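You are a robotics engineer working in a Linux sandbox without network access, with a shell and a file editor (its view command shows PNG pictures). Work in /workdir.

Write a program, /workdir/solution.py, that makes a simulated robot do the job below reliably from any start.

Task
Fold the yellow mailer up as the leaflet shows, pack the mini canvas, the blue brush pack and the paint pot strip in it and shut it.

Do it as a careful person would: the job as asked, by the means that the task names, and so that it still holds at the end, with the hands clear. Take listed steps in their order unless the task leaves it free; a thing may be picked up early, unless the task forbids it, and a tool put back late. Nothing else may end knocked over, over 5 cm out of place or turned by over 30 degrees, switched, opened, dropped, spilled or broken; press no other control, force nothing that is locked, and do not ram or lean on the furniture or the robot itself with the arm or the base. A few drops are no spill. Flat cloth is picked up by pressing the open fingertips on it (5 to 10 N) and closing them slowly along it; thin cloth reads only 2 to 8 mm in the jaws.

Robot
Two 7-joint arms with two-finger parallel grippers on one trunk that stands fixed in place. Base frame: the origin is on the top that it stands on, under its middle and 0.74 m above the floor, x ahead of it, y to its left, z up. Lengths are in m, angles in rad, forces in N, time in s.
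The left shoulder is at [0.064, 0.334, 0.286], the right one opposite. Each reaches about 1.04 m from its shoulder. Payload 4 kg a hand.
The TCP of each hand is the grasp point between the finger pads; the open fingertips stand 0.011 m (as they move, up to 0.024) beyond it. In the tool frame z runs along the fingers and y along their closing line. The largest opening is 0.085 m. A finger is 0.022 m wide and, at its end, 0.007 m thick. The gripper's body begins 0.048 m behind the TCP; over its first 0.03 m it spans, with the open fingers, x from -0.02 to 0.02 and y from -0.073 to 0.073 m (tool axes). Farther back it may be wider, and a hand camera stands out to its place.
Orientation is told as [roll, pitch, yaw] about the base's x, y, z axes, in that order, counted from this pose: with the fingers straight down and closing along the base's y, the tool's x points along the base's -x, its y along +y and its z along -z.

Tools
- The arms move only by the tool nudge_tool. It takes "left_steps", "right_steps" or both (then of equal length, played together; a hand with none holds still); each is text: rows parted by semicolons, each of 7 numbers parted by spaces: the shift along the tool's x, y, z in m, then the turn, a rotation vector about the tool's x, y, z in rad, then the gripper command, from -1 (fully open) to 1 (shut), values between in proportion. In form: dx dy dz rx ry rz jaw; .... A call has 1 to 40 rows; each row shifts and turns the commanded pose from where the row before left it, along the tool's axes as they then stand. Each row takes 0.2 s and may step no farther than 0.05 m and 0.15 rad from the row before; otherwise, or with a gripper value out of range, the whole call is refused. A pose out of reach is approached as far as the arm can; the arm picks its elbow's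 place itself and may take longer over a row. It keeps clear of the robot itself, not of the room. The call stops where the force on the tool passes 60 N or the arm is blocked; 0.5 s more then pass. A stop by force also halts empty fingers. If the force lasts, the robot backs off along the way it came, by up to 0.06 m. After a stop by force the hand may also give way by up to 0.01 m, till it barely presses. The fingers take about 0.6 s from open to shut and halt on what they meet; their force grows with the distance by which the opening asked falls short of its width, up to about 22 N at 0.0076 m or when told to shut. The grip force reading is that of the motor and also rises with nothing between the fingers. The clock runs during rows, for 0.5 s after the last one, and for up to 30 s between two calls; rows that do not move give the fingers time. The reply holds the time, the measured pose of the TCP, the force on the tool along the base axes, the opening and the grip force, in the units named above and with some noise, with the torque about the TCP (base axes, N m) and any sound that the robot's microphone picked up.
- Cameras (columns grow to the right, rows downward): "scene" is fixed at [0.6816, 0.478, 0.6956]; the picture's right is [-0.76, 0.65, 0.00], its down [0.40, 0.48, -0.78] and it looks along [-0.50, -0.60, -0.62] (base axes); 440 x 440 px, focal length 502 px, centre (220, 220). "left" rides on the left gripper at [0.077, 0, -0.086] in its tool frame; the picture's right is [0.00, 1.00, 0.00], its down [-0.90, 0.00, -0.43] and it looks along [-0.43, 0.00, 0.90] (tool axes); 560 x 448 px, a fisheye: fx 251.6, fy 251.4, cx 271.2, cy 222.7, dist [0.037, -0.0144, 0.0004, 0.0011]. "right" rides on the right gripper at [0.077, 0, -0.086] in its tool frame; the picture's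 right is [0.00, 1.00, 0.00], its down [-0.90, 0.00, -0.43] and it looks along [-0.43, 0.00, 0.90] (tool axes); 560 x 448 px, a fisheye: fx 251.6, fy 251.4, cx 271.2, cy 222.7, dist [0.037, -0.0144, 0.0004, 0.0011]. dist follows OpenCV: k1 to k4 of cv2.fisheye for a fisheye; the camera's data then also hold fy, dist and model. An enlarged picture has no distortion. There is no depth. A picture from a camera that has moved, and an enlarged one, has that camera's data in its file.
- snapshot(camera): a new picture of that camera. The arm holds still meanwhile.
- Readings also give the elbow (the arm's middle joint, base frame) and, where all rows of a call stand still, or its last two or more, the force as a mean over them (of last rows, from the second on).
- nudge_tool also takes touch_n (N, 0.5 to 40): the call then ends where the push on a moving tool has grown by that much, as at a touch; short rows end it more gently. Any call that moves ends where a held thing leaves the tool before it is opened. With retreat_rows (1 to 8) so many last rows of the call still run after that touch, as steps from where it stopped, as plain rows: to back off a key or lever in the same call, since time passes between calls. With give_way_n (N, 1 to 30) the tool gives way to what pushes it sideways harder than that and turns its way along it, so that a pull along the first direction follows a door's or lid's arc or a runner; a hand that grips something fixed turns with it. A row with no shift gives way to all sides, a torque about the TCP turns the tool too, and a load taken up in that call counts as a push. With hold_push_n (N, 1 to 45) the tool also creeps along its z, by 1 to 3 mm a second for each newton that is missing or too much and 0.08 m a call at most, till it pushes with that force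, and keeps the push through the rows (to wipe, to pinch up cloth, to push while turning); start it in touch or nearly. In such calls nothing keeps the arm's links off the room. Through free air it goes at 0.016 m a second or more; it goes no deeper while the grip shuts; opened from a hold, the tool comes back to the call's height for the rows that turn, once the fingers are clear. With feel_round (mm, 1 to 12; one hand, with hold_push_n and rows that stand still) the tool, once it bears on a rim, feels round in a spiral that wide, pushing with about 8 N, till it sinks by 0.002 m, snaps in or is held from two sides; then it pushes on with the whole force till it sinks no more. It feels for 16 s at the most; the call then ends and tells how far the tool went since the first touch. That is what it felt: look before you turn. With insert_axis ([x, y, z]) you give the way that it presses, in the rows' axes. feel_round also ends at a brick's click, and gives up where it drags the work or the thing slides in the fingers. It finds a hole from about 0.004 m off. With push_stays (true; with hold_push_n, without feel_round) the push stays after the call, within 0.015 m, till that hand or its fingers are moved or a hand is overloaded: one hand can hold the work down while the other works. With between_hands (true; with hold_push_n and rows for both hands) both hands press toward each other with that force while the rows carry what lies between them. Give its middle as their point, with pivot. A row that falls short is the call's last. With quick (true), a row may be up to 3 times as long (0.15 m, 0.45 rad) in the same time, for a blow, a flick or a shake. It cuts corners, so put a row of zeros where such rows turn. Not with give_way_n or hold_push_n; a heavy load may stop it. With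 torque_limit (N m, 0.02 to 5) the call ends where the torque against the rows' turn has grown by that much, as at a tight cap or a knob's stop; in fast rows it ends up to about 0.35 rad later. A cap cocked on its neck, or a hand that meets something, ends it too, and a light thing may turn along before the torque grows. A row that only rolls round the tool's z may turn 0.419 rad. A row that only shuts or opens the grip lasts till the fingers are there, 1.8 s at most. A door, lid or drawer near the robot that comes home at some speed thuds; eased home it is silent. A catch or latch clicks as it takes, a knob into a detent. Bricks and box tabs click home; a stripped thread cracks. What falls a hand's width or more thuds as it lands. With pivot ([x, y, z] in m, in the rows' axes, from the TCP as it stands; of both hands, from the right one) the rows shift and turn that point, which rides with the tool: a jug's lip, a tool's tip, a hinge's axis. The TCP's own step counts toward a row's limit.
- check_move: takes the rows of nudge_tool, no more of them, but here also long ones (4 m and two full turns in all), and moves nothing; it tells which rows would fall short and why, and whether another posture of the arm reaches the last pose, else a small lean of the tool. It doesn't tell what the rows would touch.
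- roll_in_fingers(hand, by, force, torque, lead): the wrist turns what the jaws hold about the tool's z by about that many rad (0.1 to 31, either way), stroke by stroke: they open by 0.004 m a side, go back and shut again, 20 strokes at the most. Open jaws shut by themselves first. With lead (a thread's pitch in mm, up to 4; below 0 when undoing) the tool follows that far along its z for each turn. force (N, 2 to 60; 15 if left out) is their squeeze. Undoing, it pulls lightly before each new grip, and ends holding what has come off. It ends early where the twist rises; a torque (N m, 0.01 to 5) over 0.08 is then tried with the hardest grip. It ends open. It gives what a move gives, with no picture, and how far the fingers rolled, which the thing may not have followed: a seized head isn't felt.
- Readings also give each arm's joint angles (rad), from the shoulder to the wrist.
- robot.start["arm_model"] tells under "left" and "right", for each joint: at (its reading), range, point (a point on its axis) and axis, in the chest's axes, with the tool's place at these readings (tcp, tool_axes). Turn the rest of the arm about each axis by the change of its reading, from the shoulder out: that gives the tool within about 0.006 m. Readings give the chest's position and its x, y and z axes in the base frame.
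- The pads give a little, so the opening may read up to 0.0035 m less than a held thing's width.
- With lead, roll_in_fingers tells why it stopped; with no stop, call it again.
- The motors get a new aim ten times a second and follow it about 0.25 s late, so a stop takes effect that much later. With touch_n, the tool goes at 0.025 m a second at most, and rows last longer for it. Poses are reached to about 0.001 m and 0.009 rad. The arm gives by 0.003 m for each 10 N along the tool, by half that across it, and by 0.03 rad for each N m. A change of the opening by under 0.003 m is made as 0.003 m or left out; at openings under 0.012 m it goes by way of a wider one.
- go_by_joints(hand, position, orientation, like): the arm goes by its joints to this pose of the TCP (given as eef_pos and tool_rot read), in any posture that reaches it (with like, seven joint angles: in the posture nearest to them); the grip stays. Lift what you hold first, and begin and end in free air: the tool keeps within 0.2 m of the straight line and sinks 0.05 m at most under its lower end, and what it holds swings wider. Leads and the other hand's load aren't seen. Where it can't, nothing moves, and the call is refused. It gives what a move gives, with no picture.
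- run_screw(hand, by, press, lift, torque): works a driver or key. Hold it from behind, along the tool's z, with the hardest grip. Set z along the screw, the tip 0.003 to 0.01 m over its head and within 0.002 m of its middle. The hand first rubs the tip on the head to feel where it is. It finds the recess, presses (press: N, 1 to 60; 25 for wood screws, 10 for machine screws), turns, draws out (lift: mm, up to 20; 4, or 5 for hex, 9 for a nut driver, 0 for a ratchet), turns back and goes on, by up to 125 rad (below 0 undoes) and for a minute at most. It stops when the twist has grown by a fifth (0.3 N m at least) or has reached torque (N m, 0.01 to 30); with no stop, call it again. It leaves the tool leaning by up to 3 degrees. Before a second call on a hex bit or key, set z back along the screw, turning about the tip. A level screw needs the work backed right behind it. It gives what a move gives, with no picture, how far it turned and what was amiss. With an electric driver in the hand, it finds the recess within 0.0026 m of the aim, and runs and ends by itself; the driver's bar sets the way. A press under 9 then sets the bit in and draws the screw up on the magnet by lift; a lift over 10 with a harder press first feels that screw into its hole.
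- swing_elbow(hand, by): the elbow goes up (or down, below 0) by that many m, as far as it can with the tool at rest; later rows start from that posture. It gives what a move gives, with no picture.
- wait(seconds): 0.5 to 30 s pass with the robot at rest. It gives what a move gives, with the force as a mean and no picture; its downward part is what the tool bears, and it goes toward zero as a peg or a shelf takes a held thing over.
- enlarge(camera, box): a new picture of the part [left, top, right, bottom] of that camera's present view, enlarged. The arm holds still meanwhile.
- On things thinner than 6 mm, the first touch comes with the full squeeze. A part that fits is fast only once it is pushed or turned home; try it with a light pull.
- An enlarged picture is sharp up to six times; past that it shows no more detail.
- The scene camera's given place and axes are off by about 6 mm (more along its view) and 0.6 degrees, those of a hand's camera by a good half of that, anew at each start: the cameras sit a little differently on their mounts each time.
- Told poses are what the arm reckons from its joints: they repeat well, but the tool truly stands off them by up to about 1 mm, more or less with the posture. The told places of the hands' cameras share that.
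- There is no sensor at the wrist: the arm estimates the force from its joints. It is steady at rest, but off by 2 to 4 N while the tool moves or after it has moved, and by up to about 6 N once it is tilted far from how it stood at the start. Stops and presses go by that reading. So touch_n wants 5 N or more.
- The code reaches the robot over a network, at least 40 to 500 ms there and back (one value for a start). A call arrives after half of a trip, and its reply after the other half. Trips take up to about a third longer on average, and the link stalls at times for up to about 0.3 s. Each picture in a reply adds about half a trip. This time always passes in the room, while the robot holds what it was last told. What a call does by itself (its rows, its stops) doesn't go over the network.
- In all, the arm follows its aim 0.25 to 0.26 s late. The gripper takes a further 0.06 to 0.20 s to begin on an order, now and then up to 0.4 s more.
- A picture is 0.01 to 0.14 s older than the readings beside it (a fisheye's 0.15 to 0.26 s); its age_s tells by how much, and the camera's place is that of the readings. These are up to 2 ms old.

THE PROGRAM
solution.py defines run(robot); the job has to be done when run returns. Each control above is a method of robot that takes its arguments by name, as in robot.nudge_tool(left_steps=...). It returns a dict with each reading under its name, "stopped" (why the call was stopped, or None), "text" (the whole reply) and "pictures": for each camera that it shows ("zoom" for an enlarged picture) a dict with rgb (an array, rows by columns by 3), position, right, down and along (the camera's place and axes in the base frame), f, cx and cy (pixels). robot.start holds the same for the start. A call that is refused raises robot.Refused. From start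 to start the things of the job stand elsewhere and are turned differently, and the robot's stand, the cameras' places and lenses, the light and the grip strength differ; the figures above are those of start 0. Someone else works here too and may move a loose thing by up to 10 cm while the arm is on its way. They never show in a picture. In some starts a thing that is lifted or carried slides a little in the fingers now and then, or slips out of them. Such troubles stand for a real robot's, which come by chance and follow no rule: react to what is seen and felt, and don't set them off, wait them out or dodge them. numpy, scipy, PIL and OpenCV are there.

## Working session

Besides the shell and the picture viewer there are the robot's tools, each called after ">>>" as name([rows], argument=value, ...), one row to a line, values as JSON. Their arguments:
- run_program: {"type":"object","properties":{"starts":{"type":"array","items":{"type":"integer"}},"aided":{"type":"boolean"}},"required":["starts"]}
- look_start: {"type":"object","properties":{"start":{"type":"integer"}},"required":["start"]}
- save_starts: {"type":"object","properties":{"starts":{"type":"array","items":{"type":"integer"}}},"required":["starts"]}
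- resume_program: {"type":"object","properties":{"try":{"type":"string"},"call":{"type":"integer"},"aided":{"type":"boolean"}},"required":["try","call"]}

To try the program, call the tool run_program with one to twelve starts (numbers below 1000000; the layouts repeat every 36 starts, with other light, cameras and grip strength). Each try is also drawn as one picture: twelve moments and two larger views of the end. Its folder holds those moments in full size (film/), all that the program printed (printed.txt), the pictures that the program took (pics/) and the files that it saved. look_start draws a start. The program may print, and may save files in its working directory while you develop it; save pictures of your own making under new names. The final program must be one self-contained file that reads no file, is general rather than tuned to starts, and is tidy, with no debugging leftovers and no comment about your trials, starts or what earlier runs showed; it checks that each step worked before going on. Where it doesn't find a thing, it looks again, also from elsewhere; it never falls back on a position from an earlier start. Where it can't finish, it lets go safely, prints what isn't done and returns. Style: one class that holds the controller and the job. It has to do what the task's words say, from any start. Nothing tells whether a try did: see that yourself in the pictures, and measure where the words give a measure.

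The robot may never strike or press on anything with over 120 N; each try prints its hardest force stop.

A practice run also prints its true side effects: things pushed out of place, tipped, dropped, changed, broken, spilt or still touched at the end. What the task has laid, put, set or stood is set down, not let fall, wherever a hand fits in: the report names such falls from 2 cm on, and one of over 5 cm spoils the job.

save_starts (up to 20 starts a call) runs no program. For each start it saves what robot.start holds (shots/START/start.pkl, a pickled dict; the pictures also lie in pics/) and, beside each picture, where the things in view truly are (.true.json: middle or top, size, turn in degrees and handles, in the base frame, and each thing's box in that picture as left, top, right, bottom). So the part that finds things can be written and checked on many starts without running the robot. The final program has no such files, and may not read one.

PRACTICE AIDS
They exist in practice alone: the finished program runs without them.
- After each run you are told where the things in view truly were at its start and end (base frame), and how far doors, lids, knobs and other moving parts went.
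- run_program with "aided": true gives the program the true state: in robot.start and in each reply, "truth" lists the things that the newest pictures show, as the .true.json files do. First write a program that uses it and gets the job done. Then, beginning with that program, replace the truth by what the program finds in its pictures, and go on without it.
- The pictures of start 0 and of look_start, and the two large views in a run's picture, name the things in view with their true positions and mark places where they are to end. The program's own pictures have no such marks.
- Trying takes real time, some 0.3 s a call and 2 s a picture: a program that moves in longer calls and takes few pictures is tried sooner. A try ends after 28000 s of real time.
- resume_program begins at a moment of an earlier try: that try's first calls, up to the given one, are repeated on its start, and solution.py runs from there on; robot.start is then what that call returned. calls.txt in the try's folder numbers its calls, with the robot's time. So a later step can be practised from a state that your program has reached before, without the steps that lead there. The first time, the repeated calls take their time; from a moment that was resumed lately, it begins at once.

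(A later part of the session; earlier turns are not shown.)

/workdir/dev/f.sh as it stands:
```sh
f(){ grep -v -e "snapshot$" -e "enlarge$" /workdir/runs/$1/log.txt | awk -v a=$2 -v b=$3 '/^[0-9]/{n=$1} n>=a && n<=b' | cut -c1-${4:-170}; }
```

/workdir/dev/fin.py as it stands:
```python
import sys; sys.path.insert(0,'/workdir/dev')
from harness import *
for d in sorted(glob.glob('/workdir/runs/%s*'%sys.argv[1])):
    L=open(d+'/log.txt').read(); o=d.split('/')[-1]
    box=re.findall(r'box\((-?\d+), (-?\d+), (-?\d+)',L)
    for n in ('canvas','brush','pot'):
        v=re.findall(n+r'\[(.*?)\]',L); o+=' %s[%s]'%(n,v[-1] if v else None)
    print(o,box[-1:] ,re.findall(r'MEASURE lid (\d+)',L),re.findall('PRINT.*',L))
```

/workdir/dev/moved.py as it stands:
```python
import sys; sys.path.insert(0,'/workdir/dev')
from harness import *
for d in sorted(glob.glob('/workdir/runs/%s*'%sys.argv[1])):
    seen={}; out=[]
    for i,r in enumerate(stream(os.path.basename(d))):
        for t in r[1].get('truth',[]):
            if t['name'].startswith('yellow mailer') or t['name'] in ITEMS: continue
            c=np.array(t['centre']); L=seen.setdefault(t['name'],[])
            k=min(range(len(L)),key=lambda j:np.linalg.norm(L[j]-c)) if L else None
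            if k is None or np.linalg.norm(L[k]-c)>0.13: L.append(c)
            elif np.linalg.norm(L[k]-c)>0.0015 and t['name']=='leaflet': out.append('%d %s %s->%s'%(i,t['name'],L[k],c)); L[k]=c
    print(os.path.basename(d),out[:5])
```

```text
truly, parts that move: yellow mailer lid turns from 90 (shut) to 0 (open) degrees: -0 at the start, -54.6 to 91.1 on the way, 91.1 at the end; yellow mailer tuck flap turns from 90 (shut) to 0 (open) degrees: -0 at the start, -0.5 to 111.8 on the way, 88.6 at the end; yellow mailer right lid wing turns from 90 (shut) to 0 (open) degrees: 0 at the start, 0 to 169.1 on the way, 97.3 at the end; yellow mailer back wall turns from 90 (shut) to 0 (open) degrees: -0 at the start, -0.1 to 91 on the way, 91 at the end; yellow mailer left lid wing turns from 90 (shut) to 0 (open) degrees: 0 at the start, 0 to 170.6 on the way, 95.9 at the end; yellow mailer right back ear turns from 90 (shut) to 0 (open) degrees: 0 at the start, 0 to 163.1 on the way, 90 at the end; yellow mailer left back ear turns from 90 (shut) to 0 (open) degrees: 0 at the start, 0 to 163.9 on the way, 89.6 at the end; yellow mailer right outer wall turns from 90 (shut) to 0 (open) degrees: -0 at the start, -0.1 to 90.4 on the way, 89.6 at the end

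start 270: the program ran to its end; ended at 1091 s after 518 calls; force stops 0; side effects: none; picture: runs/078_start270/film.png
truly, at the start (base frame, m): yellow mailer middle [0.214, -0.145, 0.002], turned 100.0 degrees; mini canvas middle [0.014, 0.2, 0.008], turned -51.0 degrees; yellow mailer inside top [0.21, -0.145, 0.003], turned 100.0 degrees; blue brush pack middle [0.266, -0.554, 0.008], turned 155.0 degrees; paint pot strip middle [0.281, 0.181, 0.009], turned 167.0 degrees; yellow mailer right front ear middle [0.291, -0.001, 0.002], turned to -0.0 degrees (shut 90.0, open 0.0); yellow mailer front wall middle [0.314, -0.127, 0.002], turned to 0.0 degrees (shut 90.0, open 0.0); yellow mailer right outer wall middle [0.19, -0.006, 0.002], turned to -0.0 degrees (shut 90.0, open 0.0); yellow mailer right wall top middle [0.183, 0.035, 0.002], turned to 0.0 degrees (shut 90.0, open 0.0); yellow mailer left inner wall middle [0.252, -0.363, 0.002], turned to 0.0 degrees (shut 90.0, open 0.0); yellow mailer left front ear middle [0.335, -0.255, 0.002], turned to -0.0 degrees (shut 90.0, open 0.0); yellow mailer right inner wall middle [0.176, 0.074, 0.002], turned to 0.0 degrees (shut 90.0, open 0.0); yellow mailer left wall top middle [0.245, -0.324, 0.002], turned to 0.0 degrees (shut 90.0, open 0.0); yellow mailer left outer wall middle [0.238, -0.283, 0.002], turned to -0.0 degrees (shut 90.0, open 0.0); yellow mailer right back ear middle [0.093, -0.034, 0.002], turned to 0.0 degrees (shut 90.0, open 0.0); yellow mailer back wall middle [0.114, -0.162, 0.002], turned to -0.0 degrees (shut 90.0, open 0.0)
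truly, at the end (base frame, m): yellow mailer right wall top middle [0.295, -0.14, 0.077], turned to 88.5 degrees (shut 90.0, open 0.0); yellow mailer left wall top middle [0.296, -0.341, 0.077], turned to 88.0 degrees (shut 90.0, open 0.0); yellow mailer right outer wall middle [0.295, -0.137, 0.039], turned to 89.6 degrees (shut 90.0, open 0.0); yellow mailer left outer wall middle [0.296, -0.344, 0.039], turned to 89.6 degrees (shut 90.0, open 0.0); yellow mailer right lid wing middle [0.294, -0.152, 0.046], turned to 97.1 degrees (shut 90.0, open 0.0); yellow mailer right inner wall middle [0.295, -0.144, 0.04], turned to 90.9 degrees (shut 90.0, open 0.0); yellow mailer left lid wing middle [0.295, -0.329, 0.046], turned to 97.2 degrees (shut 90.0, open 0.0); yellow mailer left inner wall middle [0.296, -0.337, 0.04], turned to 91.4 degrees (shut 90.0, open 0.0); yellow mailer lid middle [0.295, -0.241, 0.074], turned to 91.2 degrees (shut 90.0, open 0.0); yellow mailer front wall middle [0.36, -0.24, 0.039], turned to 89.4 degrees (shut 90.0, open 0.0); yellow mailer back wall middle [0.232, -0.241, 0.039], turned to 90.9 degrees (shut 90.0, open 0.0)
truly, parts that move: yellow mailer right front ear turns from 90 (shut) to 0 (open) degrees: -0 at the start, -27 to 156.5 on the way, 89.7 at the end; yellow mailer front wall turns from 90 (shut) to 0 (open) degrees: 0 at the start, 0 to 146.3 on the way, 89.4 at the end; yellow mailer right outer wall turns from 90 (shut) to 0 (open) degrees: -0 at the start, -0 to 90.4 on the way, 89.6 at the end; yellow mailer right wall top turns from 90 (shut) to 0 (open) degrees: 0 at the start, 0 to 90.2 on the way, 88.5 at the end; yellow mailer left inner wall turns from 90 (shut) to 0 (open) degrees: 0 at the start,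 0 to 123 on the way, 91.4 at the end; yellow mailer left front ear turns from 90 (shut) to 0 (open) degrees: -0 at the start, -27 to 156.5 on the way, 89.6 at the end; yellow mailer right inner wall turns from 90 (shut) to 0 (open) degrees: 0 at the start, 0 to 123.7 on the way, 90.9 at the end; yellow mailer left wall top turns from 90 (shut) to 0 (open) degrees: 0 at the start, 0 to 89.8 on the way, 88 at the end

start 288: the program ran to its end; ended at 921 s after 530 calls; force stops 0; side effects: none; picture: runs/078_start288/film.png
truly, at the start (base frame, m): yellow mailer middle [0.253, -0.16, 0.002], turned 97.0 degrees; mini canvas middle [0.065, 0.102, 0.008], turned 143.0 degrees; yellow mailer inside top [0.249, -0.16, 0.003], turned 97.0 degrees; blue brush pack middle [0.238, -0.532, 0.008], turned -179.0 degrees; paint pot strip middle [0.295, 0.196, 0.009], turned -57.0 degrees; yellow mailer left inner wall middle [0.281, -0.38, 0.002], turned to 0.0 degrees (shut 90.0, open 0.0); yellow mailer front wall middle [0.353, -0.147, 0.002], turned to 0.0 degrees (shut 90.0, open 0.0); yellow mailer right front ear middle [0.336, -0.019, 0.002], turned to -0.0 degrees (shut 90.0, open 0.0); yellow mailer left wall top middle [0.276, -0.34, 0.002], turned to 0.0 degrees (shut 90.0, open 0.0); yellow mailer left front ear middle [0.368, -0.275, 0.002], turned to -0.0 degrees (shut 90.0, open 0.0); yellow mailer left outer wall middle [0.271, -0.3, 0.002], turned to -0.0 degrees (shut 90.0, open 0.0); yellow mailer right outer wall middle [0.235, -0.02, 0.002], turned to -0.0 degrees (shut 90.0, open 0.0); yellow mailer right wall top middle [0.23, 0.021, 0.002], turned to 0.0 degrees (shut 90.0, open 0.0); yellow mailer right inner wall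 middle [0.225, 0.061, 0.002], turned to 0.0 degrees (shut 90.0, open 0.0); yellow mailer left back ear middle [0.17, -0.3, 0.002], turned to 0.0 degrees (shut 90.0, open 0.0); yellow mailer back wall middle [0.152, -0.173, 0.002], turned to -0.0 degrees (shut 90.0, open 0.0)
truly, at the end (base frame, m): yellow mailer left wall top middle [0.293, -0.341, 0.077], turned to 88.2 degrees (shut 90.0, open 0.0); yellow mailer right wall top middle [0.297, -0.141, 0.077], turned to 87.8 degrees (shut 90.0, open 0.0); yellow mailer left outer wall middle [0.293, -0.344, 0.039], turned to 89.6 degrees (shut 90.0, open 0.0); yellow mailer right outer wall middle [0.297, -0.137, 0.039], turned to 89.6 degrees (shut 90.0, open 0.0); yellow mailer left inner wall middle [0.293, -0.337, 0.04], turned to 91.3 degrees (shut 90.0, open 0.0); yellow mailer right inner wall middle [0.297, -0.144, 0.04], turned to 91.7 degrees (shut 90.0, open 0.0); yellow mailer left lid wing middle [0.292, -0.328, 0.046], turned to 99.2 degrees (shut 90.0, open 0.0); yellow mailer right lid wing middle [0.295, -0.153, 0.046], turned to 98.6 degrees (shut 90.0, open 0.0); yellow mailer lid middle [0.295, -0.241, 0.074], turned to 91.2 degrees (shut 90.0, open 0.0); yellow mailer front wall middle [0.359, -0.242, 0.039], turned to 89.4 degrees (shut 90.0, open 0.0); yellow mailer tuck flap middle [0.356, -0.242, 0.038], turned to 88.5 degrees (shut 90.0, open 0.0); yellow mailer back wall middle [0.231, -0.24, 0.039], turned to 90.9 degrees (shut 90.0, open 0.0)
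truly, parts that move: yellow mailer left inner wall turns from 90 (shut) to 0 (open) degrees: 0 at the start, 0 to 122.9 on the way, 91.3 at the end; yellow mailer front wall turns from 90 (shut) to 0 (open) degrees: 0 at the start, 0 to 146.2 on the way, 89.4 at the end; yellow mailer right front ear turns from 90 (shut) to 0 (open) degrees: -0 at the start, -26.7 to 155.9 on the way, 89.7 at the end; yellow mailer left wall top turns from 90 (shut) to 0 (open) degrees: 0 at the start, 0 to 89.8 on the way, 88.2 at the end; yellow mailer left front ear turns from 90 (shut) to 0 (open) degrees: -0 at the start, -26.7 to 155.8 on the way, 89.6 at the end; yellow mailer left outer wall turns from 90 (shut) to 0 (open) degrees: -0 at the start, -0 to 90.4 on the way, 89.6 at the end; yellow mailer right outer wall turns from 90 (shut) to 0 (open) degrees: -0 at the start, -0 to 90.5 on the way, 89.6 at the end; yellow mailer right wall top turns from 90 (shut) to 0 (open) degrees: 0 at the start, 0 to 89.5 on the way, 87.8 at the end

start 290: the program ran to its end; ended at 942 s after 526 calls; force stops 0; side effects: none; picture: runs/078_start290/film.png
truly, at the start (base frame, m): yellow mailer middle [0.271, -0.117, 0.002], turned 106.0 degrees; mini canvas middle [0.079, 0.137, 0.008], turned 119.0 degrees; yellow mailer inside top [0.268, -0.118, 0.003], turned 106.0 degrees; blue brush pack middle [0.281, -0.58, 0.008], turned 30.0 degrees; paint pot strip middle [0.34, 0.204, 0.009], turned -103.0 degrees; yellow mailer right front ear middle [0.333, 0.034, 0.002], turned to -0.0 degrees (shut 90.0, open 0.0); yellow mailer front wall middle [0.369, -0.09, 0.002], turned to 0.0 degrees (shut 90.0, open 0.0); yellow mailer right outer wall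 middle [0.233, 0.018, 0.002], turned to -0.0 degrees (shut 90.0, open 0.0); yellow mailer right wall top middle [0.222, 0.058, 0.002], turned to 0.0 degrees (shut 90.0, open 0.0); yellow mailer right inner wall middle [0.211, 0.096, 0.002], turned to 0.0 degrees (shut 90.0, open 0.0); yellow mailer left front ear middle [0.403, -0.214, 0.002], turned to -0.0 degrees (shut 90.0, open 0.0); yellow mailer left inner wall middle [0.332, -0.331, 0.002], turned to 0.0 degrees (shut 90.0, open 0.0); yellow mailer right back ear middle [0.14, -0.021, 0.002], turned to 0.0 degrees (shut 90.0, open 0.0); yellow mailer back wall middle [0.174, -0.145, 0.002], turned to -0.0 degrees (shut 90.0, open 0.0); yellow mailer left outer wall middle [0.31, -0.253, 0.002], turned to -0.0 degrees (shut 90.0, open 0.0); yellow mailer left wall top middle [0.321, -0.292, 0.002], turned to 0.0 degrees (shut 90.0, open 0.0)
truly, at the end (base frame, m): yellow mailer right wall top middle [0.296, -0.139, 0.077], turned to 86.9 degrees (shut 90.0, open 0.0); yellow mailer left wall top middle [0.296, -0.34, 0.077], turned to 88.2 degrees (shut 90.0, open 0.0); yellow mailer right outer wall middle [0.296, -0.136, 0.039], turned to 89.7 degrees (shut 90.0, open 0.0); yellow mailer left outer wall middle [0.296, -0.343, 0.039], turned to 89.6 degrees (shut 90.0, open 0.0); yellow mailer right lid wing middle [0.295, -0.151, 0.046], turned to 96.0 degrees (shut 90.0, open 0.0); yellow mailer right inner wall middle [0.296, -0.143, 0.04], turned to 92.5 degrees (shut 90.0, open 0.0); yellow mailer left inner wall middle [0.296, -0.336, 0.04], turned to 91.2 degrees (shut 90.0, open 0.0); yellow mailer left lid wing middle [0.295, -0.328, 0.046], turned to 98.0 degrees (shut 90.0, open 0.0); yellow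 mailer lid middle [0.296, -0.24, 0.074], turned to 91.1 degrees (shut 90.0, open 0.0); yellow mailer front wall middle [0.36, -0.24, 0.039], turned to 89.3 degrees (shut 90.0, open 0.0); yellow mailer tuck flap middle [0.357, -0.24, 0.038], turned to 88.5 degrees (shut 90.0, open 0.0); yellow mailer back wall middle [0.233, -0.239, 0.039], turned to 91.0 degrees (shut 90.0, open 0.0)
truly, parts that move: yellow mailer right front ear turns from 90 (shut) to 0 (open) degrees: -0 at the start, -25.5 to 155.7 on the way, 89.7 at the end; yellow mailer front wall turns from 90 (shut) to 0 (open) degrees: 0 at the start, 0 to 145.8 on the way, 89.3 at the end; yellow mailer right outer wall turns from 90 (shut) to 0 (open) degrees: -0 at the start, -0 to 90.4 on the way, 89.7 at the end; yellow mailer right wall top turns from 90 (shut) to 0 (open) degrees: 0 at the start, 0 to 88.6 on the way, 86.9 at the end; yellow mailer right inner wall turns from 90 (shut) to 0 (open) degrees: 0 at the start, 0 to 127.1 on the way, 92.5 at the end; yellow mailer left front ear turns from 90 (shut) to 0 (open) degrees: -0 at the start, -25.5 to 155.4 on the way, 89.6 at the end; yellow mailer left inner wall turns from 90 (shut) to 0 (open) degrees: 0 at the start, 0 to 122.1 on the way, 91.2 at the end; yellow mailer right back ear turns from 90 (shut) to 0 (open) degrees: 0 at the start, 0 to 163.4 on the way, 89.6 at the end

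start 291: the program ran to its end; ended at 1018 s after 497 calls; force stops 0; side effects: none; picture: runs/078_start291/film.png
truly, at the start (base frame, m): yellow mailer middle [0.242, -0.097, 0.002], turned 121.0 degrees; mini canvas middle [0.134, 0.215, 0.008], turned -150.0 degrees; yellow mailer inside top [0.239, -0.099, 0.003], turned 121.0 degrees; blue brush pack middle [0.189, -0.602, 0.008], turned 57.0 degrees; paint pot strip middle [0.236, 0.23, 0.009], turned -94.0 degrees; yellow mailer front wall middle [0.329, -0.045, 0.002], turned to 0.0 degrees (shut 90.0, open 0.0); yellow mailer right front ear middle [0.262, 0.065, 0.002], turned to -0.0 degrees (shut 90.0, open 0.0); yellow mailer left front ear middle [0.394, -0.156, 0.002], turned to -0.0 degrees (shut 90.0, open 0.0); yellow mailer left inner wall middle [0.357, -0.287, 0.002], turned to 0.0 degrees (shut 90.0, open 0.0); yellow mailer right outer wall middle [0.17, 0.024, 0.002], turned to -0.0 degrees (shut 90.0, open 0.0); yellow mailer left wall top middle [0.336, -0.253, 0.002], turned to 0.0 degrees (shut 90.0, open 0.0); yellow mailer left outer wall middle [0.315, -0.218, 0.002], turned to -0.0 degrees (shut 90.0, open 0.0); yellow mailer right wall top middle [0.149, 0.059, 0.002], turned to 0.0 degrees (shut 90.0, open 0.0); yellow mailer right inner wall middle [0.128, 0.093, 0.002], turned to 0.0 degrees (shut 90.0, open 0.0); yellow mailer back wall middle [0.155, -0.149, 0.002], turned to -0.0 degrees (shut 90.0, open 0.0); yellow mailer left back ear middle [0.223, -0.259, 0.002], turned to 0.0 degrees (shut 90.0, open 0.0)
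truly, at the end (base frame, m): yellow mailer left wall top middle [0.291, -0.342, 0.077], turned to 88.3 degrees (shut 90.0, open 0.0); yellow mailer right wall top middle [0.287, -0.141, 0.077], turned to 89.2 degrees (shut 90.0, open 0.0); yellow mailer left front ear middle [0.326, -0.341, 0.038], turned to 89.6 degrees (shut 90.0, open 0.0); yellow mailer left outer wall middle [0.291, -0.345, 0.039], turned to 89.6 degrees (shut 90.0, open 0.0); yellow mailer right outer wall middle [0.287, -0.138, 0.039], turned to 89.6 degrees (shut 90.0, open 0.0); yellow mailer left inner wall middle [0.291, -0.338, 0.04], turned to 91.2 degrees (shut 90.0, open 0.0); yellow mailer right inner wall middle [0.287, -0.145, 0.04], turned to 90.3 degrees (shut 90.0, open 0.0); yellow mailer right lid wing middle [0.286, -0.154, 0.046], turned to 98.0 degrees (shut 90.0, open 0.0); yellow mailer left lid wing middle [0.289, -0.329, 0.046], turned to 100.2 degrees (shut 90.0, open 0.0); yellow mailer lid middle [0.288, -0.242, 0.074], turned to 91.2 degrees (shut 90.0, open 0.0); yellow mailer front wall middle [0.353, -0.241, 0.039], turned to 89.5 degrees (shut 90.0, open 0.0); yellow mailer tuck flap middle [0.35, -0.241, 0.038], turned to 88.4 degrees (shut 90.0, open 0.0); yellow mailer back wall middle [0.225, -0.243, 0.039], turned to 90.9 degrees (shut 90.0, open 0.0)
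truly, parts that move: yellow mailer front wall turns from 90 (shut) to 0 (open) degrees: 0 at the start, 0 to 145.6 on the way, 89.5 at the end; yellow mailer right front ear turns from 90 (shut) to 0 (open) degrees: -0 at the start, -25 to 153.4 on the way, 89.6 at the end; yellow mailer left front ear turns from 90 (shut) to 0 (open) degrees: -0 at the start, -25 to 156 on the way, 89.6 at the end; yellow mailer left inner wall turns from 90 (shut) to 0 (open) degrees: 0 at the start, 0 to 124.2 on the way, 91.2 at the end; yellow mailer right outer wall turns from 90 (shut) to 0 (open) degrees: -0 at the start, -0 to 90.5 on the way, 89.6 at the end; yellow mailer left wall top turns from 90 (shut) to 0 (open) degrees: 0 at the start, 0 to 89.9 on the way, 88.3 at the end; yellow mailer left outer wall turns from 90 (shut) to 0 (open) degrees: -0 at the start, -0 to 90.4 on the way, 89.6 at the end; yellow mailer right wall top turns from 90 (shut) to 0 (open) degrees: 0 at the start, 0 to 90.8 on the way, 89.2 at the end

start 295: the program ran to its end; ended at 1014 s after 480 calls; force stops 0; side effects: none; picture: runs/078_start295/film.png
truly, at the start (base frame, m): yellow mailer middle [0.265, -0.14, 0.002], turned 92.0 degrees; mini canvas middle [0.324, 0.194, 0.008], turned -138.0 degrees; yellow mailer inside top [0.261, -0.141, 0.003], turned 92.0 degrees; blue brush pack middle [0.186, -0.63, 0.008], turned 108.0 degrees; paint pot strip middle [0.041, 0.128, 0.009], turned -30.0 degrees; yellow mailer right front ear middle [0.362, -0.009, 0.002], turned to -0.0 degrees (shut 90.0, open 0.0); yellow mailer right outer wall middle [0.261, 0.001, 0.002], turned to -0.0 degrees (shut 90.0, open 0.0); yellow mailer right wall top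 middle [0.26, 0.041, 0.002], turned to 0.0 degrees (shut 90.0, open 0.0); yellow mailer front wall middle [0.367, -0.137, 0.002], turned to 0.0 degrees (shut 90.0, open 0.0); yellow mailer right inner wall middle [0.259, 0.082, 0.002], turned to 0.0 degrees (shut 90.0, open 0.0); yellow mailer right back ear middle [0.161, -0.015, 0.002], turned to 0.0 degrees (shut 90.0, open 0.0); yellow mailer back wall middle [0.164, -0.143, 0.002], turned to -0.0 degrees (shut 90.0, open 0.0); yellow mailer left front ear middle [0.369, -0.266, 0.002], turned to -0.0 degrees (shut 90.0, open 0.0); yellow mailer left inner wall middle [0.272, -0.362, 0.002], turned to 0.0 degrees (shut 90.0, open 0.0); yellow mailer left wall top middle [0.271, -0.322, 0.002], turned to 0.0 degrees (shut 90.0, open 0.0); yellow mailer left outer wall middle [0.269, -0.281, 0.002], turned to -0.0 degrees (shut 90.0, open 0.0)
truly, at the end (base frame, m): yellow mailer right wall top middle [0.294, -0.141, 0.077], turned to 88.0 degrees (shut 90.0, open 0.0); yellow mailer left wall top middle [0.295, -0.341, 0.077], turned to 88.3 degrees (shut 90.0, open 0.0); yellow mailer left front ear middle [0.33, -0.341, 0.038], turned to 89.6 degrees (shut 90.0, open 0.0); yellow mailer right outer wall middle [0.294, -0.137, 0.039], turned to 89.6 degrees (shut 90.0, open 0.0); yellow mailer left outer wall middle [0.295, -0.344, 0.039], turned to 89.6 degrees (shut 90.0, open 0.0); yellow mailer right lid wing middle [0.293, -0.152, 0.046], turned to 97.2 degrees (shut 90.0, open 0.0); yellow mailer right inner wall middle [0.294, -0.144, 0.04], turned to 91.4 degrees (shut 90.0, open 0.0); yellow mailer left inner wall middle [0.295, -0.337, 0.04], turned to 91.1 degrees (shut 90.0, open 0.0); yellow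 mailer left lid wing middle [0.293, -0.329, 0.046], turned to 97.7 degrees (shut 90.0, open 0.0); yellow mailer lid middle [0.294, -0.241, 0.074], turned to 91.2 degrees (shut 90.0, open 0.0); yellow mailer front wall middle [0.359, -0.241, 0.039], turned to 89.4 degrees (shut 90.0, open 0.0); yellow mailer tuck flap middle [0.356, -0.241, 0.038], turned to 88.4 degrees (shut 90.0, open 0.0); yellow mailer back wall middle [0.231, -0.241, 0.039], turned to 90.9 degrees (shut 90.0, open 0.0)
truly, parts that move: yellow mailer right front ear turns from 90 (shut) to 0 (open) degrees: -0 at the start, -26.4 to 155 on the way, 89.7 at the end; yellow mailer right outer wall turns from 90 (shut) to 0 (open) degrees: -0 at the start, -0 to 90.5 on the way, 89.6 at the end; yellow mailer right wall top turns from 90 (shut) to 0 (open) degrees: 0 at the start, 0 to 89.6 on the way, 88 at the end; yellow mailer front wall turns from 90 (shut) to 0 (open) degrees: 0 at the start, 0 to 146.1 on the way, 89.4 at the end; yellow mailer right inner wall turns from 90 (shut) to 0 (open) degrees: 0 at the start, 0 to 124.8 on the way, 91.4 at the end; yellow mailer right back ear turns from 90 (shut) to 0 (open) degrees: 0 at the start, 0 to 162.2 on the way, 89.6 at the end; yellow mailer back wall turns from 90 (shut) to 0 (open) degrees: -0 at the start, -0 to 90.9 on the way, 90.9 at the end; yellow mailer left front ear turns from 90 (shut) to 0 (open) degrees: -0 at the start, -26.4 to 156 on the way, 89.6 at the end

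start 301: the program ran to its end; ended at 1012 s after 569 calls; force stops 0; side effects: none; picture: runs/078_start301/film.png
truly, at the start (base frame, m): yellow mailer middle [0.205, 0.135, 0.002], turned -58.0 degrees; mini canvas middle [0.241, -0.249, 0.008], turned 165.0 degrees; yellow mailer inside top [0.209, 0.137, 0.003], turned -58.0 degrees; blue brush pack middle [0.041, 0.644, 0.008], turned 139.0 degrees; paint pot strip middle [0.122, -0.157, 0.009], turned -125.0 degrees; leaflet middle [0.403, 0.598, 0.133], turned -96.0 degrees; yellow mailer right back ear middle [0.359, 0.079, 0.002], turned to 0.0 degrees (shut 90.0, open 0.0); yellow mailer right wall top middle [0.302, -0.019, 0.002], turned to 0.0 degrees (shut 90.0, open 0.0); yellow mailer right outer wall middle [0.28, 0.015, 0.002], turned to -0.0 degrees (shut 90.0, open 0.0); yellow mailer right inner wall middle [0.323, -0.054, 0.002], turned to 0.0 degrees (shut 90.0, open 0.0); yellow mailer right lid wing middle [0.44, 0.14, 0.002], turned to 0.0 degrees (shut 90.0, open 0.0); yellow mailer back wall middle [0.292, 0.189, 0.002], turned to -0.0 degrees (shut 90.0, open 0.0); yellow mailer right front ear middle [0.189, -0.028, 0.002], turned to -0.0 degrees (shut 90.0, open 0.0); yellow mailer lid middle [0.376, 0.242, 0.002], turned to -0.0 degrees (shut 90.0, open 0.0); yellow mailer front wall middle [0.12, 0.081, 0.002], turned to 0.0 degrees (shut 90.0, open 0.0); yellow mailer tuck flap middle [0.458, 0.293, 0.002], turned to -0.0 degrees (shut 90.0, open 0.0)
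truly, at the end (base frame, m): yellow mailer right wall top middle [0.301, -0.141, 0.077], turned to 87.4 degrees (shut 90.0, open 0.0); yellow mailer left wall top middle [0.303, -0.342, 0.077], turned to 88.3 degrees (shut 90.0, open 0.0); leaflet middle [0.463, -0.77, 0.133], turned -90.0 degrees; yellow mailer left outer wall middle [0.303, -0.345, 0.039], turned to 89.6 degrees (shut 90.0, open 0.0); yellow mailer right outer wall middle [0.301, -0.138, 0.039], turned to 89.7 degrees (shut 90.0, open 0.0); yellow mailer right lid wing middle [0.3, -0.153, 0.046], turned to 97.0 degrees (shut 90.0, open 0.0); yellow mailer right inner wall middle [0.301, -0.145, 0.04], turned to 92.1 degrees (shut 90.0, open 0.0); yellow mailer left lid wing middle [0.302, -0.33, 0.046], turned to 97.4 degrees (shut 90.0, open 0.0); yellow mailer left inner wall middle [0.303, -0.338, 0.04], turned to 91.1 degrees (shut 90.0, open 0.0); yellow mailer lid middle [0.302, -0.242, 0.074], turned to 91.1 degrees (shut 90.0, open 0.0); yellow mailer front wall middle [0.366, -0.241, 0.039], turned to 89.3 degrees (shut 90.0, open 0.0); yellow mailer tuck flap middle [0.363, -0.241, 0.038], turned to 88.6 degrees (shut 90.0, open 0.0); canvas ledge middle [0.144, -0.685, 0.011], turned -180.0 degrees; yellow mailer back wall middle [0.239, -0.242, 0.039], turned to 91.0 degrees (shut 90.0, open 0.0); easel head rail middle [0.144, -0.76, 0.007], turned 0.0 degrees
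truly, parts that move: yellow mailer right back ear turns from 90 (shut) to 0 (open) degrees: 0 at the start, 0 to 166.1 on the way, 89.6 at the end; yellow mailer right wall top turns from 90 (shut) to 0 (open) degrees: 0 at the start, 0 to 89 on the way, 87.4 at the end; yellow mailer right outer wall turns from 90 (shut) to 0 (open) degrees: -0 at the start, -0 to 90.4 on the way, 89.7 at the end; yellow mailer right inner wall turns from 90 (shut) to 0 (open) degrees: 0 at the start, 0 to 124.1 on the way, 92.1 at the end; yellow mailer right lid wing turns from 90 (shut) to 0 (open) degrees: 0 at the start, 0 to 169.1 on the way, 97 at the end; yellow mailer back wall turns from 90 (shut) to 0 (open) degrees: -0 at the start, -0.6 to 91 on the way, 91 at the end; yellow mailer right front ear turns from 90 (shut) to 0 (open) degrees: -0 at the start, -27.7 to 155.9 on the way, 89.7 at the end; yellow mailer lid turns from 90 (shut) to 0 (open) degrees: -0 at the start, -55 to 91.1 on the way, 91.1 at the end

start 303: the program ran to its end; ended at 1155 s after 590 calls; force stops 0; side effects: none; picture: runs/078_start303/film.png
truly, at the start (base frame, m): yellow mailer middle [0.202, 0.144, 0.002], turned -83.0 degrees; mini canvas middle [0.257, -0.2, 0.008], turned -127.0 degrees; yellow mailer inside top [0.206, 0.145, 0.003], turned -83.0 degrees; blue brush pack middle [0.241, 0.53, 0.008], turned -34.0 degrees; paint pot strip middle [0.096, -0.164, 0.009], turned -74.0 degrees; leaflet middle [0.469, 0.588, 0.133], turned -91.0 degrees; yellow mailer left lid wing middle [0.387, 0.289, 0.002], turned to 0.0 degrees (shut 90.0, open 0.0); yellow mailer left back ear middle [0.285, 0.285, 0.002], turned to 0.0 degrees (shut 90.0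, open 0.0); yellow mailer right lid wing middle [0.417, 0.051, 0.002], turned to 0.0 degrees (shut 90.0, open 0.0); yellow mailer right back ear middle [0.318, 0.029, 0.002], turned to 0.0 degrees (shut 90.0, open 0.0); yellow mailer lid middle [0.402, 0.17, 0.002], turned to -0.0 degrees (shut 90.0, open 0.0); yellow mailer back wall middle [0.303, 0.157, 0.002], turned to -0.0 degrees (shut 90.0, open 0.0); yellow mailer tuck flap middle [0.497, 0.182, 0.002], turned to -0.0 degrees (shut 90.0, open 0.0); yellow mailer right outer wall middle [0.22, 0.004, 0.002], turned to -0.0 degrees (shut 90.0, open 0.0); yellow mailer right wall top middle [0.225, -0.036, 0.002], turned to 0.0 degrees (shut 90.0, open 0.0); yellow mailer left inner wall middle [0.174, 0.364, 0.002], turned to 0.0 degrees (shut 90.0, open 0.0)
truly, at the end (base frame, m): yellow mailer right wall top middle [0.295, -0.14, 0.077], turned to 88.9 degrees (shut 90.0, open 0.0); yellow mailer left wall top middle [0.293, -0.34, 0.077], turned to 88.2 degrees (shut 90.0, open 0.0); leaflet middle [0.463, -0.77, 0.133], turned -90.0 degrees; yellow mailer right outer wall middle [0.295, -0.137, 0.039], turned to 89.6 degrees (shut 90.0, open 0.0); yellow mailer left outer wall middle [0.293, -0.344, 0.039], turned to 89.6 degrees (shut 90.0, open 0.0); yellow mailer left lid wing middle [0.292, -0.329, 0.046], turned to 96.3 degrees (shut 90.0, open 0.0); yellow mailer right lid wing middle [0.294, -0.152, 0.046], turned to 97.0 degrees (shut 90.0, open 0.0); yellow mailer right inner wall middle [0.295, -0.144, 0.04], turned to 90.5 degrees (shut 90.0, open 0.0); yellow mailer left inner wall middle [0.293, -0.336, 0.04], turned to 91.2 degrees (shut 90.0, open 0.0); yellow mailer lid middle [0.294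, -0.24, 0.074], turned to 91.1 degrees (shut 90.0, open 0.0); yellow mailer front wall middle [0.359, -0.241, 0.039], turned to 89.3 degrees (shut 90.0, open 0.0); yellow mailer tuck flap middle [0.355, -0.241, 0.038], turned to 88.5 degrees (shut 90.0, open 0.0); canvas ledge middle [0.144, -0.685, 0.011], turned -180.0 degrees; yellow mailer back wall middle [0.231, -0.239, 0.039], turned to 91.0 degrees (shut 90.0, open 0.0); easel head rail middle [0.144, -0.76, 0.007], turned 0.0 degrees
truly, parts that move: yellow mailer left lid wing turns from 90 (shut) to 0 (open) degrees: 0 at the start, 0 to 167.4 on the way, 96.3 at the end; yellow mailer left back ear turns from 90 (shut) to 0 (open) degrees: 0 at the start, 0 to 165.3 on the way, 89.6 at the end; yellow mailer right lid wing turns from 90 (shut) to 0 (open) degrees: 0 at the start, 0 to 168.5 on the way, 97 at the end; yellow mailer right back ear turns from 90 (shut) to 0 (open) degrees: 0 at the start, 0 to 163.2 on the way, 89.6 at the end; yellow mailer lid turns from 90 (shut) to 0 (open) degrees: -0 at the start, -53.6 to 91.2 on the way, 91.1 at the end; yellow mailer back wall turns from 90 (shut) to 0 (open) degrees: -0 at the start, -0.3 to 91 on the way, 91 at the end; yellow mailer tuck flap turns from 90 (shut) to 0 (open) degrees: -0 at the start, -0.6 to 112.8 on the way, 88.5 at the end; yellow mailer right outer wall turns from 90 (shut) to 0 (open) degrees: -0 at the start, -0.1 to 90.4 on the way, 89.6 at the end

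start 305: the program ran to its end; ended at 2110 s after 1062 calls; force stops 0; side effects: none; picture: runs/078_start305/film.png
truly, at the start (base frame, m): yellow mailer middle [0.233, 0.075, 0.002], turned -102.0 degrees; mini canvas middle [0.311, -0.285, 0.008], turned -124.0 degrees; yellow mailer inside top [0.237, 0.075, 0.003], turned -102.0 degrees; blue brush pack middle [0.171, 0.428, 0.008], turned -88.0 degrees; paint pot strip middle [0.04, -0.167, 0.009], turned -41.0 degrees; leaflet middle [0.5, 0.453, 0.133], turned -92.0 degrees; yellow mailer left inner wall middle [0.278, 0.293, 0.002], turned to 0.0 degrees (shut 90.0, open 0.0); yellow mailer left back ear middle [0.357, 0.181, 0.002], turned to 0.0 degrees (shut 90.0, open 0.0); yellow mailer left lid wing middle [0.455, 0.153, 0.002], turned to 0.0 degrees (shut 90.0, open 0.0); yellow mailer left wall top middle [0.269, 0.253, 0.002], turned to 0.0 degrees (shut 90.0, open 0.0); yellow mailer left outer wall middle [0.261, 0.213, 0.002], turned to -0.0 degrees (shut 90.0, open 0.0); yellow mailer right lid wing middle [0.406, -0.083, 0.002], turned to 0.0 degrees (shut 90.0, open 0.0); yellow mailer right back ear middle [0.305, -0.071, 0.002], turned to 0.0 degrees (shut 90.0, open 0.0); yellow mailer lid middle [0.43, 0.035, 0.002], turned to -0.0 degrees (shut 90.0, open 0.0); yellow mailer tuck flap middle [0.525, 0.016, 0.002], turned to -0.0 degrees (shut 90.0, open 0.0); yellow mailer back wall middle [0.333, 0.055, 0.002], turned to -0.0 degrees (shut 90.0, open 0.0)
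truly, at the end (base frame, m): yellow mailer middle [0.301, -0.241, 0.002], turned 90.0 degrees; mini canvas middle [0.303, -0.24, 0.011], turned -180.0 degrees; yellow mailer inside top [0.297, -0.241, 0.003], turned 90.0 degrees; blue brush pack middle [0.306, -0.242, 0.027], turned -90.0 degrees; paint pot strip middle [0.366, 0.5, 0.013], turned 123.0 degrees; yellow mailer left lid wing middle [0.236, -0.361, 0.139], turned to 0.1 degrees (shut 90.0, open 0.0); leaflet middle [0.523, 0.454, 0.133], turned -94.0 degrees; yellow mailer left wall top middle [0.301, -0.341, 0.077], turned to 90.7 degrees (shut 90.0, open 0.0); yellow mailer tuck flap middle [0.234, -0.241, 0.235], turned to 0.0 degrees (shut 90.0, open 0.0); yellow mailer left outer wall middle [0.301, -0.344, 0.039], turned to 89.6 degrees (shut 90.0, open 0.0); yellow mailer left inner wall middle [0.301, -0.337, 0.039], turned to 88.8 degrees (shut 90.0, open 0.0); yellow mailer left back ear middle [0.266, -0.341, 0.038], turned to 89.6 degrees (shut 90.0, open 0.0); yellow mailer lid middle [0.235, -0.241, 0.139], turned to -0.2 degrees (shut 90.0, open 0.0); yellow mailer front wall middle [0.365, -0.24, 0.039], turned to 90.0 degrees (shut 90.0, open 0.0); yellow mailer back wall middle [0.236, -0.241, 0.039], turned to 89.4 degrees (shut 90.0, open 0.0); leaflet middle [0.463, -0.87, 0.133], turned -90.0 degrees
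truly, parts that move: yellow mailer left inner wall turns from 90 (shut) to 0 (open) degrees: 0 at the start, 0 to 123.3 on the way, 88.8 at the end; yellow mailer left back ear turns from 90 (shut) to 0 (open) degrees: 0 at the start, 0 to 164 on the way, 89.6 at the end; yellow mailer left lid wing turns from 90 (shut) to 0 (open) degrees: 0 at the start, 0 to 0.2 on the way, 0.1 at the end; yellow mailer left wall top turns from 90 (shut) to 0 (open) degrees: 0 at the start, 0 to 91.9 on the way, 90.7 at the end; yellow mailer left outer wall turns from 90 (shut) to 0 (open) degrees: -0 at the start, -0 to 90.4 on the way, 89.6 at the end; yellow mailer right lid wing turns from 90 (shut) to 0 (open) degrees: 0 at the start, 0 to 0.2 on the way, 0.1 at the end; yellow mailer right back ear turns from 90 (shut) to 0 (open) degrees: 0 at the start, 0 to 162.8 on the way, 89.6 at the end; yellow mailer lid turns from 90 (shut) to 0 (open) degrees: -0 at the start, -0.2 to 0.2 on the way, -0.2 at the end

start 308: the program ran to its end; ended at 927 s after 523 calls; force stops 0; side effects: none; picture: runs/078_start308/film.png
truly, at the start (base frame, m): yellow mailer middle [0.211, -0.254, 0.002], turned 107.0 degrees; mini canvas middle [0.254, 0.013, 0.008], turned 117.0 degrees; yellow mailer inside top [0.207, -0.255, 0.003], turned 107.0 degrees; blue brush pack middle [0.214, -0.649, 0.008], turned 41.0 degrees; paint pot strip middle [0.298, 0.125, 0.009], turned 19.0 degrees; yellow mailer left inner wall middle [0.275, -0.466, 0.002], turned to 0.0 degrees (shut 90.0, open 0.0); yellow mailer left wall top middle [0.263, -0.428, 0.002], turned to 0.0 degrees (shut 90.0, open 0.0); yellow mailer right front ear middle [0.269, -0.101,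 0.002], turned to -0.0 degrees (shut 90.0, open 0.0); yellow mailer left front ear middle [0.344, -0.348, 0.002], turned to -0.0 degrees (shut 90.0, open 0.0); yellow mailer left outer wall middle [0.251, -0.389, 0.002], turned to -0.0 degrees (shut 90.0, open 0.0); yellow mailer front wall middle [0.308, -0.225, 0.002], turned to 0.0 degrees (shut 90.0, open 0.0)
truly, at the end (base frame, m): yellow mailer middle [0.294, -0.241, 0.002], turned 90.0 degrees; yellow mailer right wall top middle [0.293, -0.141, 0.077], turned to 88.0 degrees (shut 90.0, open 0.0); yellow mailer left wall top middle [0.294, -0.342, 0.077], turned to 88.7 degrees (shut 90.0, open 0.0); yellow mailer right outer wall middle [0.293, -0.138, 0.039], turned to 89.6 degrees (shut 90.0, open 0.0); yellow mailer left outer wall middle [0.294, -0.345, 0.039], turned to 89.6 degrees (shut 90.0, open 0.0); yellow mailer right lid wing middle [0.292, -0.152, 0.046], turned to 96.2 degrees (shut 90.0, open 0.0); yellow mailer right inner wall middle [0.293, -0.145, 0.04], turned to 91.5 degrees (shut 90.0, open 0.0); yellow mailer left inner wall middle [0.294, -0.338, 0.04], turned to 90.8 degrees (shut 90.0, open 0.0); yellow mailer left lid wing middle [0.293, -0.329, 0.046], turned to 98.1 degrees (shut 90.0, open 0.0); yellow mailer lid middle [0.293, -0.241, 0.074], turned to 91.2 degrees (shut 90.0, open 0.0); yellow mailer front wall middle [0.358, -0.241, 0.039], turned to 89.4 degrees (shut 90.0, open 0.0); yellow mailer tuck flap middle [0.355, -0.241, 0.038], turned to 88.5 degrees (shut 90.0, open 0.0); yellow mailer back wall middle [0.23, -0.242, 0.039], turned to 90.9 degrees (shut 90.0, open 0.0)
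truly, parts that move: yellow mailer left inner wall turns from 90 (shut) to 0 (open) degrees: 0 at the start, 0 to 122.6 on the way, 90.8 at the end; yellow mailer left wall top turns from 90 (shut) to 0 (open) degrees: 0 at the start, 0 to 90.8 on the way, 88.7 at the end; yellow mailer right front ear turns from 90 (shut) to 0 (open) degrees: -0 at the start, -25.6 to 155.7 on the way, 89.6 at the end; yellow mailer left front ear turns from 90 (shut) to 0 (open) degrees: -0 at the start, -25.6 to 156 on the way, 89.6 at the end; yellow mailer left outer wall turns from 90 (shut) to 0 (open) degrees: -0 at the start, -0 to 90.4 on the way, 89.6 at the end; yellow mailer front wall turns from 90 (shut) to 0 (open) degrees: 0 at the start, 0 to 145.8 on the way, 89.4 at the end; yellow mailer left back ear turns from 90 (shut) to 0 (open) degrees: 0 at the start, 0 to 165.9 on the way, 89.6 at the end; yellow mailer left lid wing turns from 90 (shut) to 0 (open) degrees: 0 at the start, 0 to 170.6 on the way, 98.1 at the end
```

```bash
cd /workdir; python dev/fin.py 078 | cut -c1-260; python dev/moved.py 078 | grep -v '\[\]'; bash dev/s.sh 078_start305 60 | awk '!s[$0]++' | head -50
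```

```text
078_start245 canvas[297 -239 11 -180 0] brush[297 -237 27 90 0] pot[297 -239 44 90 0] [('295', '-241', '90')] ['91', '91'] []
078_start257 canvas[296 -241 11 0 0] brush[291 -242 27 -92 0] pot[289 -243 44 -90 0] [('290', '-244', '90')] ['90', '91'] []
078_start258 canvas[294 -237 11 0 0] brush[294 -239 27 90 0] pot[291 -239 44 90 0] [('293', '-239', '90')] ['88', '87'] []
078_start270 canvas[299 -240 11 -179 0] brush[299 -236 27 -89 0] pot[299 -238 44 -90 0] [('296', '-241', '90')] ['91', '92'] []
078_start288 canvas[293 -240 11 -1 0] brush[298 -243 27 -91 0] pot[302 -241 44 -90 0] [('295', '-241', '89')] ['89', '92'] []
078_start290 canvas[297 -240 11 -1 0] brush[298 -241 27 90 0] pot[300 -236 44 -91 0] [('296', '-240', '90')] ['91', '87'] []
078_start291 canvas[287 -238 11 1 0] brush[291 -238 27 -89 0] pot[292 -237 44 -88 0] [('289', '-242', '91')] ['91', '85'] []
078_start295 canvas[297 -239 11 -180 0] brush[297 -237 27 -90 0] pot[297 -236 44 -89 0] [('294', '-241', '90')] ['89', '87'] []
078_start301 canvas[305 -239 11 -180 0] brush[301 -239 27 -90 0] pot[301 -237 44 -90 0] [('302', '-242', '91')] ['89', '89'] []
078_start303 canvas[295 -240 11 180 0] brush[297 -240 27 -90 0] pot[297 -238 44 -90 0] [('294', '-240', '89')] ['90', '91'] []
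078_start305 canvas[303 -240 11 -180 0] brush[306 -242 27 -90 0] pot[366 500 13 123 82] [('301', '-241', '90')] [] ['PRINT Trying again: the paint pot strip could not be picked up.', 'PRINT Trying again: the paint pot strip could not be picked up.', 'PRINT Try
078_start308 canvas[299 -237 11 -179 0] brush[297 -237 27 -89 0] pot[295 -239 44 90 0] [('294', '-241', '90')] ['90', '92'] []
078_start258 ['382 leaflet [ 0.413 -0.72   0.133]->[ 0.416 -0.719  0.133]']
078_start305 ['750 leaflet [0.5   0.453 0.133]->[0.508 0.453 0.133]', '861 leaflet [0.508 0.453 0.133]->[0.517 0.453 0.133]', '947 leaflet [0.517 0.453 0.133]->[0.523 0.454 0.133]']
== /workdir/runs/078_start305
713 CHOSE left [0.328 0.528 0.029] ((, 35, 0),) n 20 top 0.32
722 CHOSE left [0.327 0.523 0.029] ((, 25, 20),) n 16 top 0.32
731 CHOSE left [0.332 0.52  0.029] ((0, -15, 28),) n 21 top 0.32
736 CHOSE left [0.329 0.528 0.028] ((, 45, 0),) n 18 top 0.32
745 CHOSE left [0.331 0.518 0.029] ((0, -15, 28),) n 24 top 0.32
754 CHOSE left [0.328 0.523 0.029] ((, 35, 20),) n 15 top 0.32
756 PRINT Trying again: the paint pot strip could not be picked up.
756 RuntimeError: the paint pot strip could not be picked up
761 CHOSE left [0.331 0.522 0.029] ((0, -15, -20),) n 21 top 0.32
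770 CHOSE left [0.333 0.522 0.029] ((, 15, -20),) n 14 top 0.32
775 CHOSE left [0.336 0.524 0.029] ((, 15, -20),) n 17 top 0.32
784 CHOSE left [0.337 0.518 0.027] ((0, 0, 0),) n 23 top 0.32
789 CHOSE left [0.333 0.52  0.029] ((, 15, 28),) n 13 top 0.32
798 CHOSE left [0.329 0.526 0.029] ((, 35, 20),) n 16 top 0.32
803 CHOSE left [0.337 0.518 0.027] ((0, 0, 0),) n 25 top 0.32
812 CHOSE left [0.333 0.527 0.029] ((, 25, -20),) n 17 top 0.32
821 CHOSE left [0.336 0.524 0.029] ((0, -15, -28),) n 19 top 0.32
826 CHOSE left [0.328 0.525 0.029] ((, 35, 20),) n 15 top 0.32
832 PRINT Trying again: the paint pot strip could not be picked up.
832 RuntimeError: the paint pot strip could not be picked up
837 CHOSE left [0.33  0.523 0.029] ((, 25, 28),) n 13 top 0.32
842 CHOSE left [0.334 0.529 0.029] ((, 35, -20),) n 17 top 0.32
851 CHOSE left [0.339 0.525 0.029] ((0, -15, -28),) n 19 top 0.32
856 CHOSE left [0.336 0.522 0.029] ((, 25, 28),) n 12 top 0.32
865 CHOSE left [0.33  0.529 0.028] ((, 45, 20),) n 16 top 0.32
870 CHOSE left [0.34  0.524 0.029] ((0, -15, -28),) n 20 top 0.32
879 CHOSE left [0.341 0.524 0.029] ((, 15, -28),) n 15 top 0.32
884 CHOSE left [0.331 0.53  0.028] ((, 45, 20),) n 16 top 0.32
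893 CHOSE left [0.332 0.527 0.029] ((, 35, 28),) n 14 top 0.32
898 CHOSE left [0.341 0.529 0.029] ((, 25, -28),) n 17 top 0.32
904 PRINT Trying again: the paint pot strip could not be picked up.
904 RuntimeError: the paint pot strip could not be picked up
909 CHOSE left [0.336 0.534 0.028] ((, 45, -20),) n 18 top 0.32
914 CHOSE left [0.336 0.524 0.029] ((, 35, 28),) n 14 top 0.32
923 CHOSE left [0.334 0.526 0.028] ((, 45, 28),) n 16 top 0.32
928 CHOSE left [0.339 0.527 0.028] ((, 45, -20),) n 18 top 0.32
937 CHOSE left [0.342 0.527 0.029] ((, 35, -28),) n 18 top 0.32
942 CHOSE left [0.333 0.521 0.028] ((, 45, 28),) n 15 top 0.32
952 CHOSE left [0.343 0.522 0.029] ((, 25, 0),) n 16 top 0.32
957 CHOSE left [0.341 0.524 0.029] ((, 35, -28),) n 17 top 0.32
966 CHOSE left [0.346 0.518 0.029] ((, 15, -28),) n 14 top 0.32
971 CHOSE left [0.347 0.519 0.029] ((, 25, 0),) n 16 top 0.32
977 PRINT Trying again: the paint pot strip could not be picked up.
977 RuntimeError: the paint pot strip could not be picked up
982 CHOSE left [0.345 0.522 0.029] ((, 35, 0),) n 17 top 0.32
991 CHOSE left [0.343 0.524 0.028] ((, 45, 0),) n 18 top 0.32
1000 CHOSE left [0.348 0.515 0.029] ((0, -15, 20),) n 24 top 0.32
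1009 CHOSE left [0.35  0.515 0.029] ((0, -15, 28),) n 25 top 0.32
1014 CHOSE left [0.35  0.516 0.029] ((0, -15, 0),) n 24 top 0.32
```

```bash
cd /workdir; . dev/f.sh; grep -n -e "pot\[" -e CHOSE -e PRINT runs/078_start305/log.txt | cut -c1-190 | sed -n 1,34p
```

```text
1:1 1 rise<survey L tip[185 326 309] e[0 0 0] F[1 -1 0] w85.0 box(233, 75, -102, 0) canvas[311 -285 8 -124 0] brush[171 428 8 -88 0] pot[40 -167 9 -41 0]
53:CHOSE right [ 0.314 -0.282  0.026] ((3.141592653589793, -15, 0),) n 17 top 0.32
62:CHOSE right [ 0.535 -0.505  0.32 ] (array([ 0.54 , -0.505,  0.   ]),) n 60 top 0.35
83:CHOSE left [ 0.054 -0.179  0.027] ((0, 0, 0),) n 32 top 0.32
90:65 181 pick<attempt L tip[285 -128 25] e[1 0 2] F[1 0 -1] w25.9 pot[38 -169 29 -42 0]
92:CHOSE left [0.3  0.49 0.32] (array([0.3   , 0.475 , 1.5708]),) n 35 top 0.35
93:67 196 put_aside<attempt L tip[-421 -17 247] e[-1 0 1] F[2 0 -1] w25.9 pot[300 473 251 90 1]
94:68 198 put_aside<attempt L tip[-419 -18 33] e[1 0 1] F[0 0 0] w25.9 pot[300 472 37 90 0]
95:69 200 put_aside<attempt L tip[-419 -18 12] e[1 0 1] F[0 1 0] w25.9 pot[300 472 15 90 0]
96:70 202 set_down<put_aside L tip[-419 -17 5] e[1 1 9] F[0 1 1] w25.9 STOP stopped in row 4 (left hand): the force on the tool changed by as much as was asked; the commanded pose now li pot
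515:CHOSE right [ 0.538 -0.505  0.023] ((3.141592653589793, 0, 0),) n 33 top 0.32
546:CHOSE left [0.174 0.441 0.028] ((0, 35, 0),) n 23 top 0.32
556:CHOSE left [0.169 0.626 0.32 ] (array([0.16  , 0.635 , 2.3562]),) n 41 top 0.32
566:CHOSE left [0.16  0.635 0.026] ((0, 0, 0),) n 32 top 0.32
598:CHOSE left [0.303 0.483 0.027] ((0, 0, 0),) n 18 top 0.32
605:499 964 pick<stow L tip[726 -2 23] e[-1 0 0] F[-3 1 -2] w25.7 pot[301 472 29 90 0]
610:503 968 put_in<stow L tip[685 -24 326] e[302 -32 0] F[-2 2 -1] w0.0 STOP stopped in row 12 (left hand): the held thing left the tool; the commanded pose is now the measured one ['heard: 
642:CHOSE left [0.336 0.48  0.027] ((3.141592653589793, 0, 0),) n 23 top 0.32
648:534 1041 grip<pick L tip[721 -36 3] e[0 1 0] F[-2 1 0] w18.0 pot[327 472 14 47 91]
649:535 1043 grip<pick L tip[721 -36 7] e[0 1 0] F[-2 1 0] w57.1 pot[329 471 13 47 82]
653:CHOSE left [0.336 0.482 0.027] ((0, 0, 20),) n 15 top 0.32
659:543 1059 grip<pick L tip[720 -40 3] e[0 0 0] F[-1 1 2] w18.0 pot[335 470 14 67 90]
660:544 1060 grip<pick L tip[720 -40 10] e[0 0 0] F[-1 1 2] w66.7 pot[337 469 13 67 82]
664:CHOSE left [0.339 0.48  0.027] ((3.141592653589793, 0, 0),) n 23 top 0.32
671:CHOSE left [0.343 0.481 0.027] ((3.141592653589793, 0, -20),) n 23 top 0.32
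677:557 1090 grip<pick L tip[720 -45 4] e[-1 -1 1] F[-2 2 0] w18.5 pot[335 470 14 46 91]
678:558 1091 grip<pick L tip[720 -45 11] e[-1 -1 1] F[-2 2 0] w67.2 pot[336 469 13 47 82]
682:CHOSE left [0.343 0.481 0.027] ((3.141592653589793, 0, -28),) n 24 top 0.32
689:CHOSE left [0.346 0.479 0.027] ((3.141592653589793, 0, 0),) n 23 top 0.32
695:571 1123 grip<pick L tip[720 -47 2] e[2 0 0] F[-3 0 1] w18.0 pot[336 469 13 47 89]
696:572 1124 grip<pick L tip[720 -47 7] e[2 0 0] F[-3 0 0] w57.1 pot[337 468 13 47 82]
700:CHOSE left [0.346 0.479 0.027] ((3.141592653589793, 0, -28),) n 34 top 0.32
706:580 1144 grip<pick L tip[718 -47 3] e[0 1 1] F[-1 1 1] w18.5 pot[332 473 13 18 89]
707:581 1145 grip<pick L tip[718 -47 11] e[0 1 1] F[-2 1 0] w70.8 pot[333 472 13 18 82]
```

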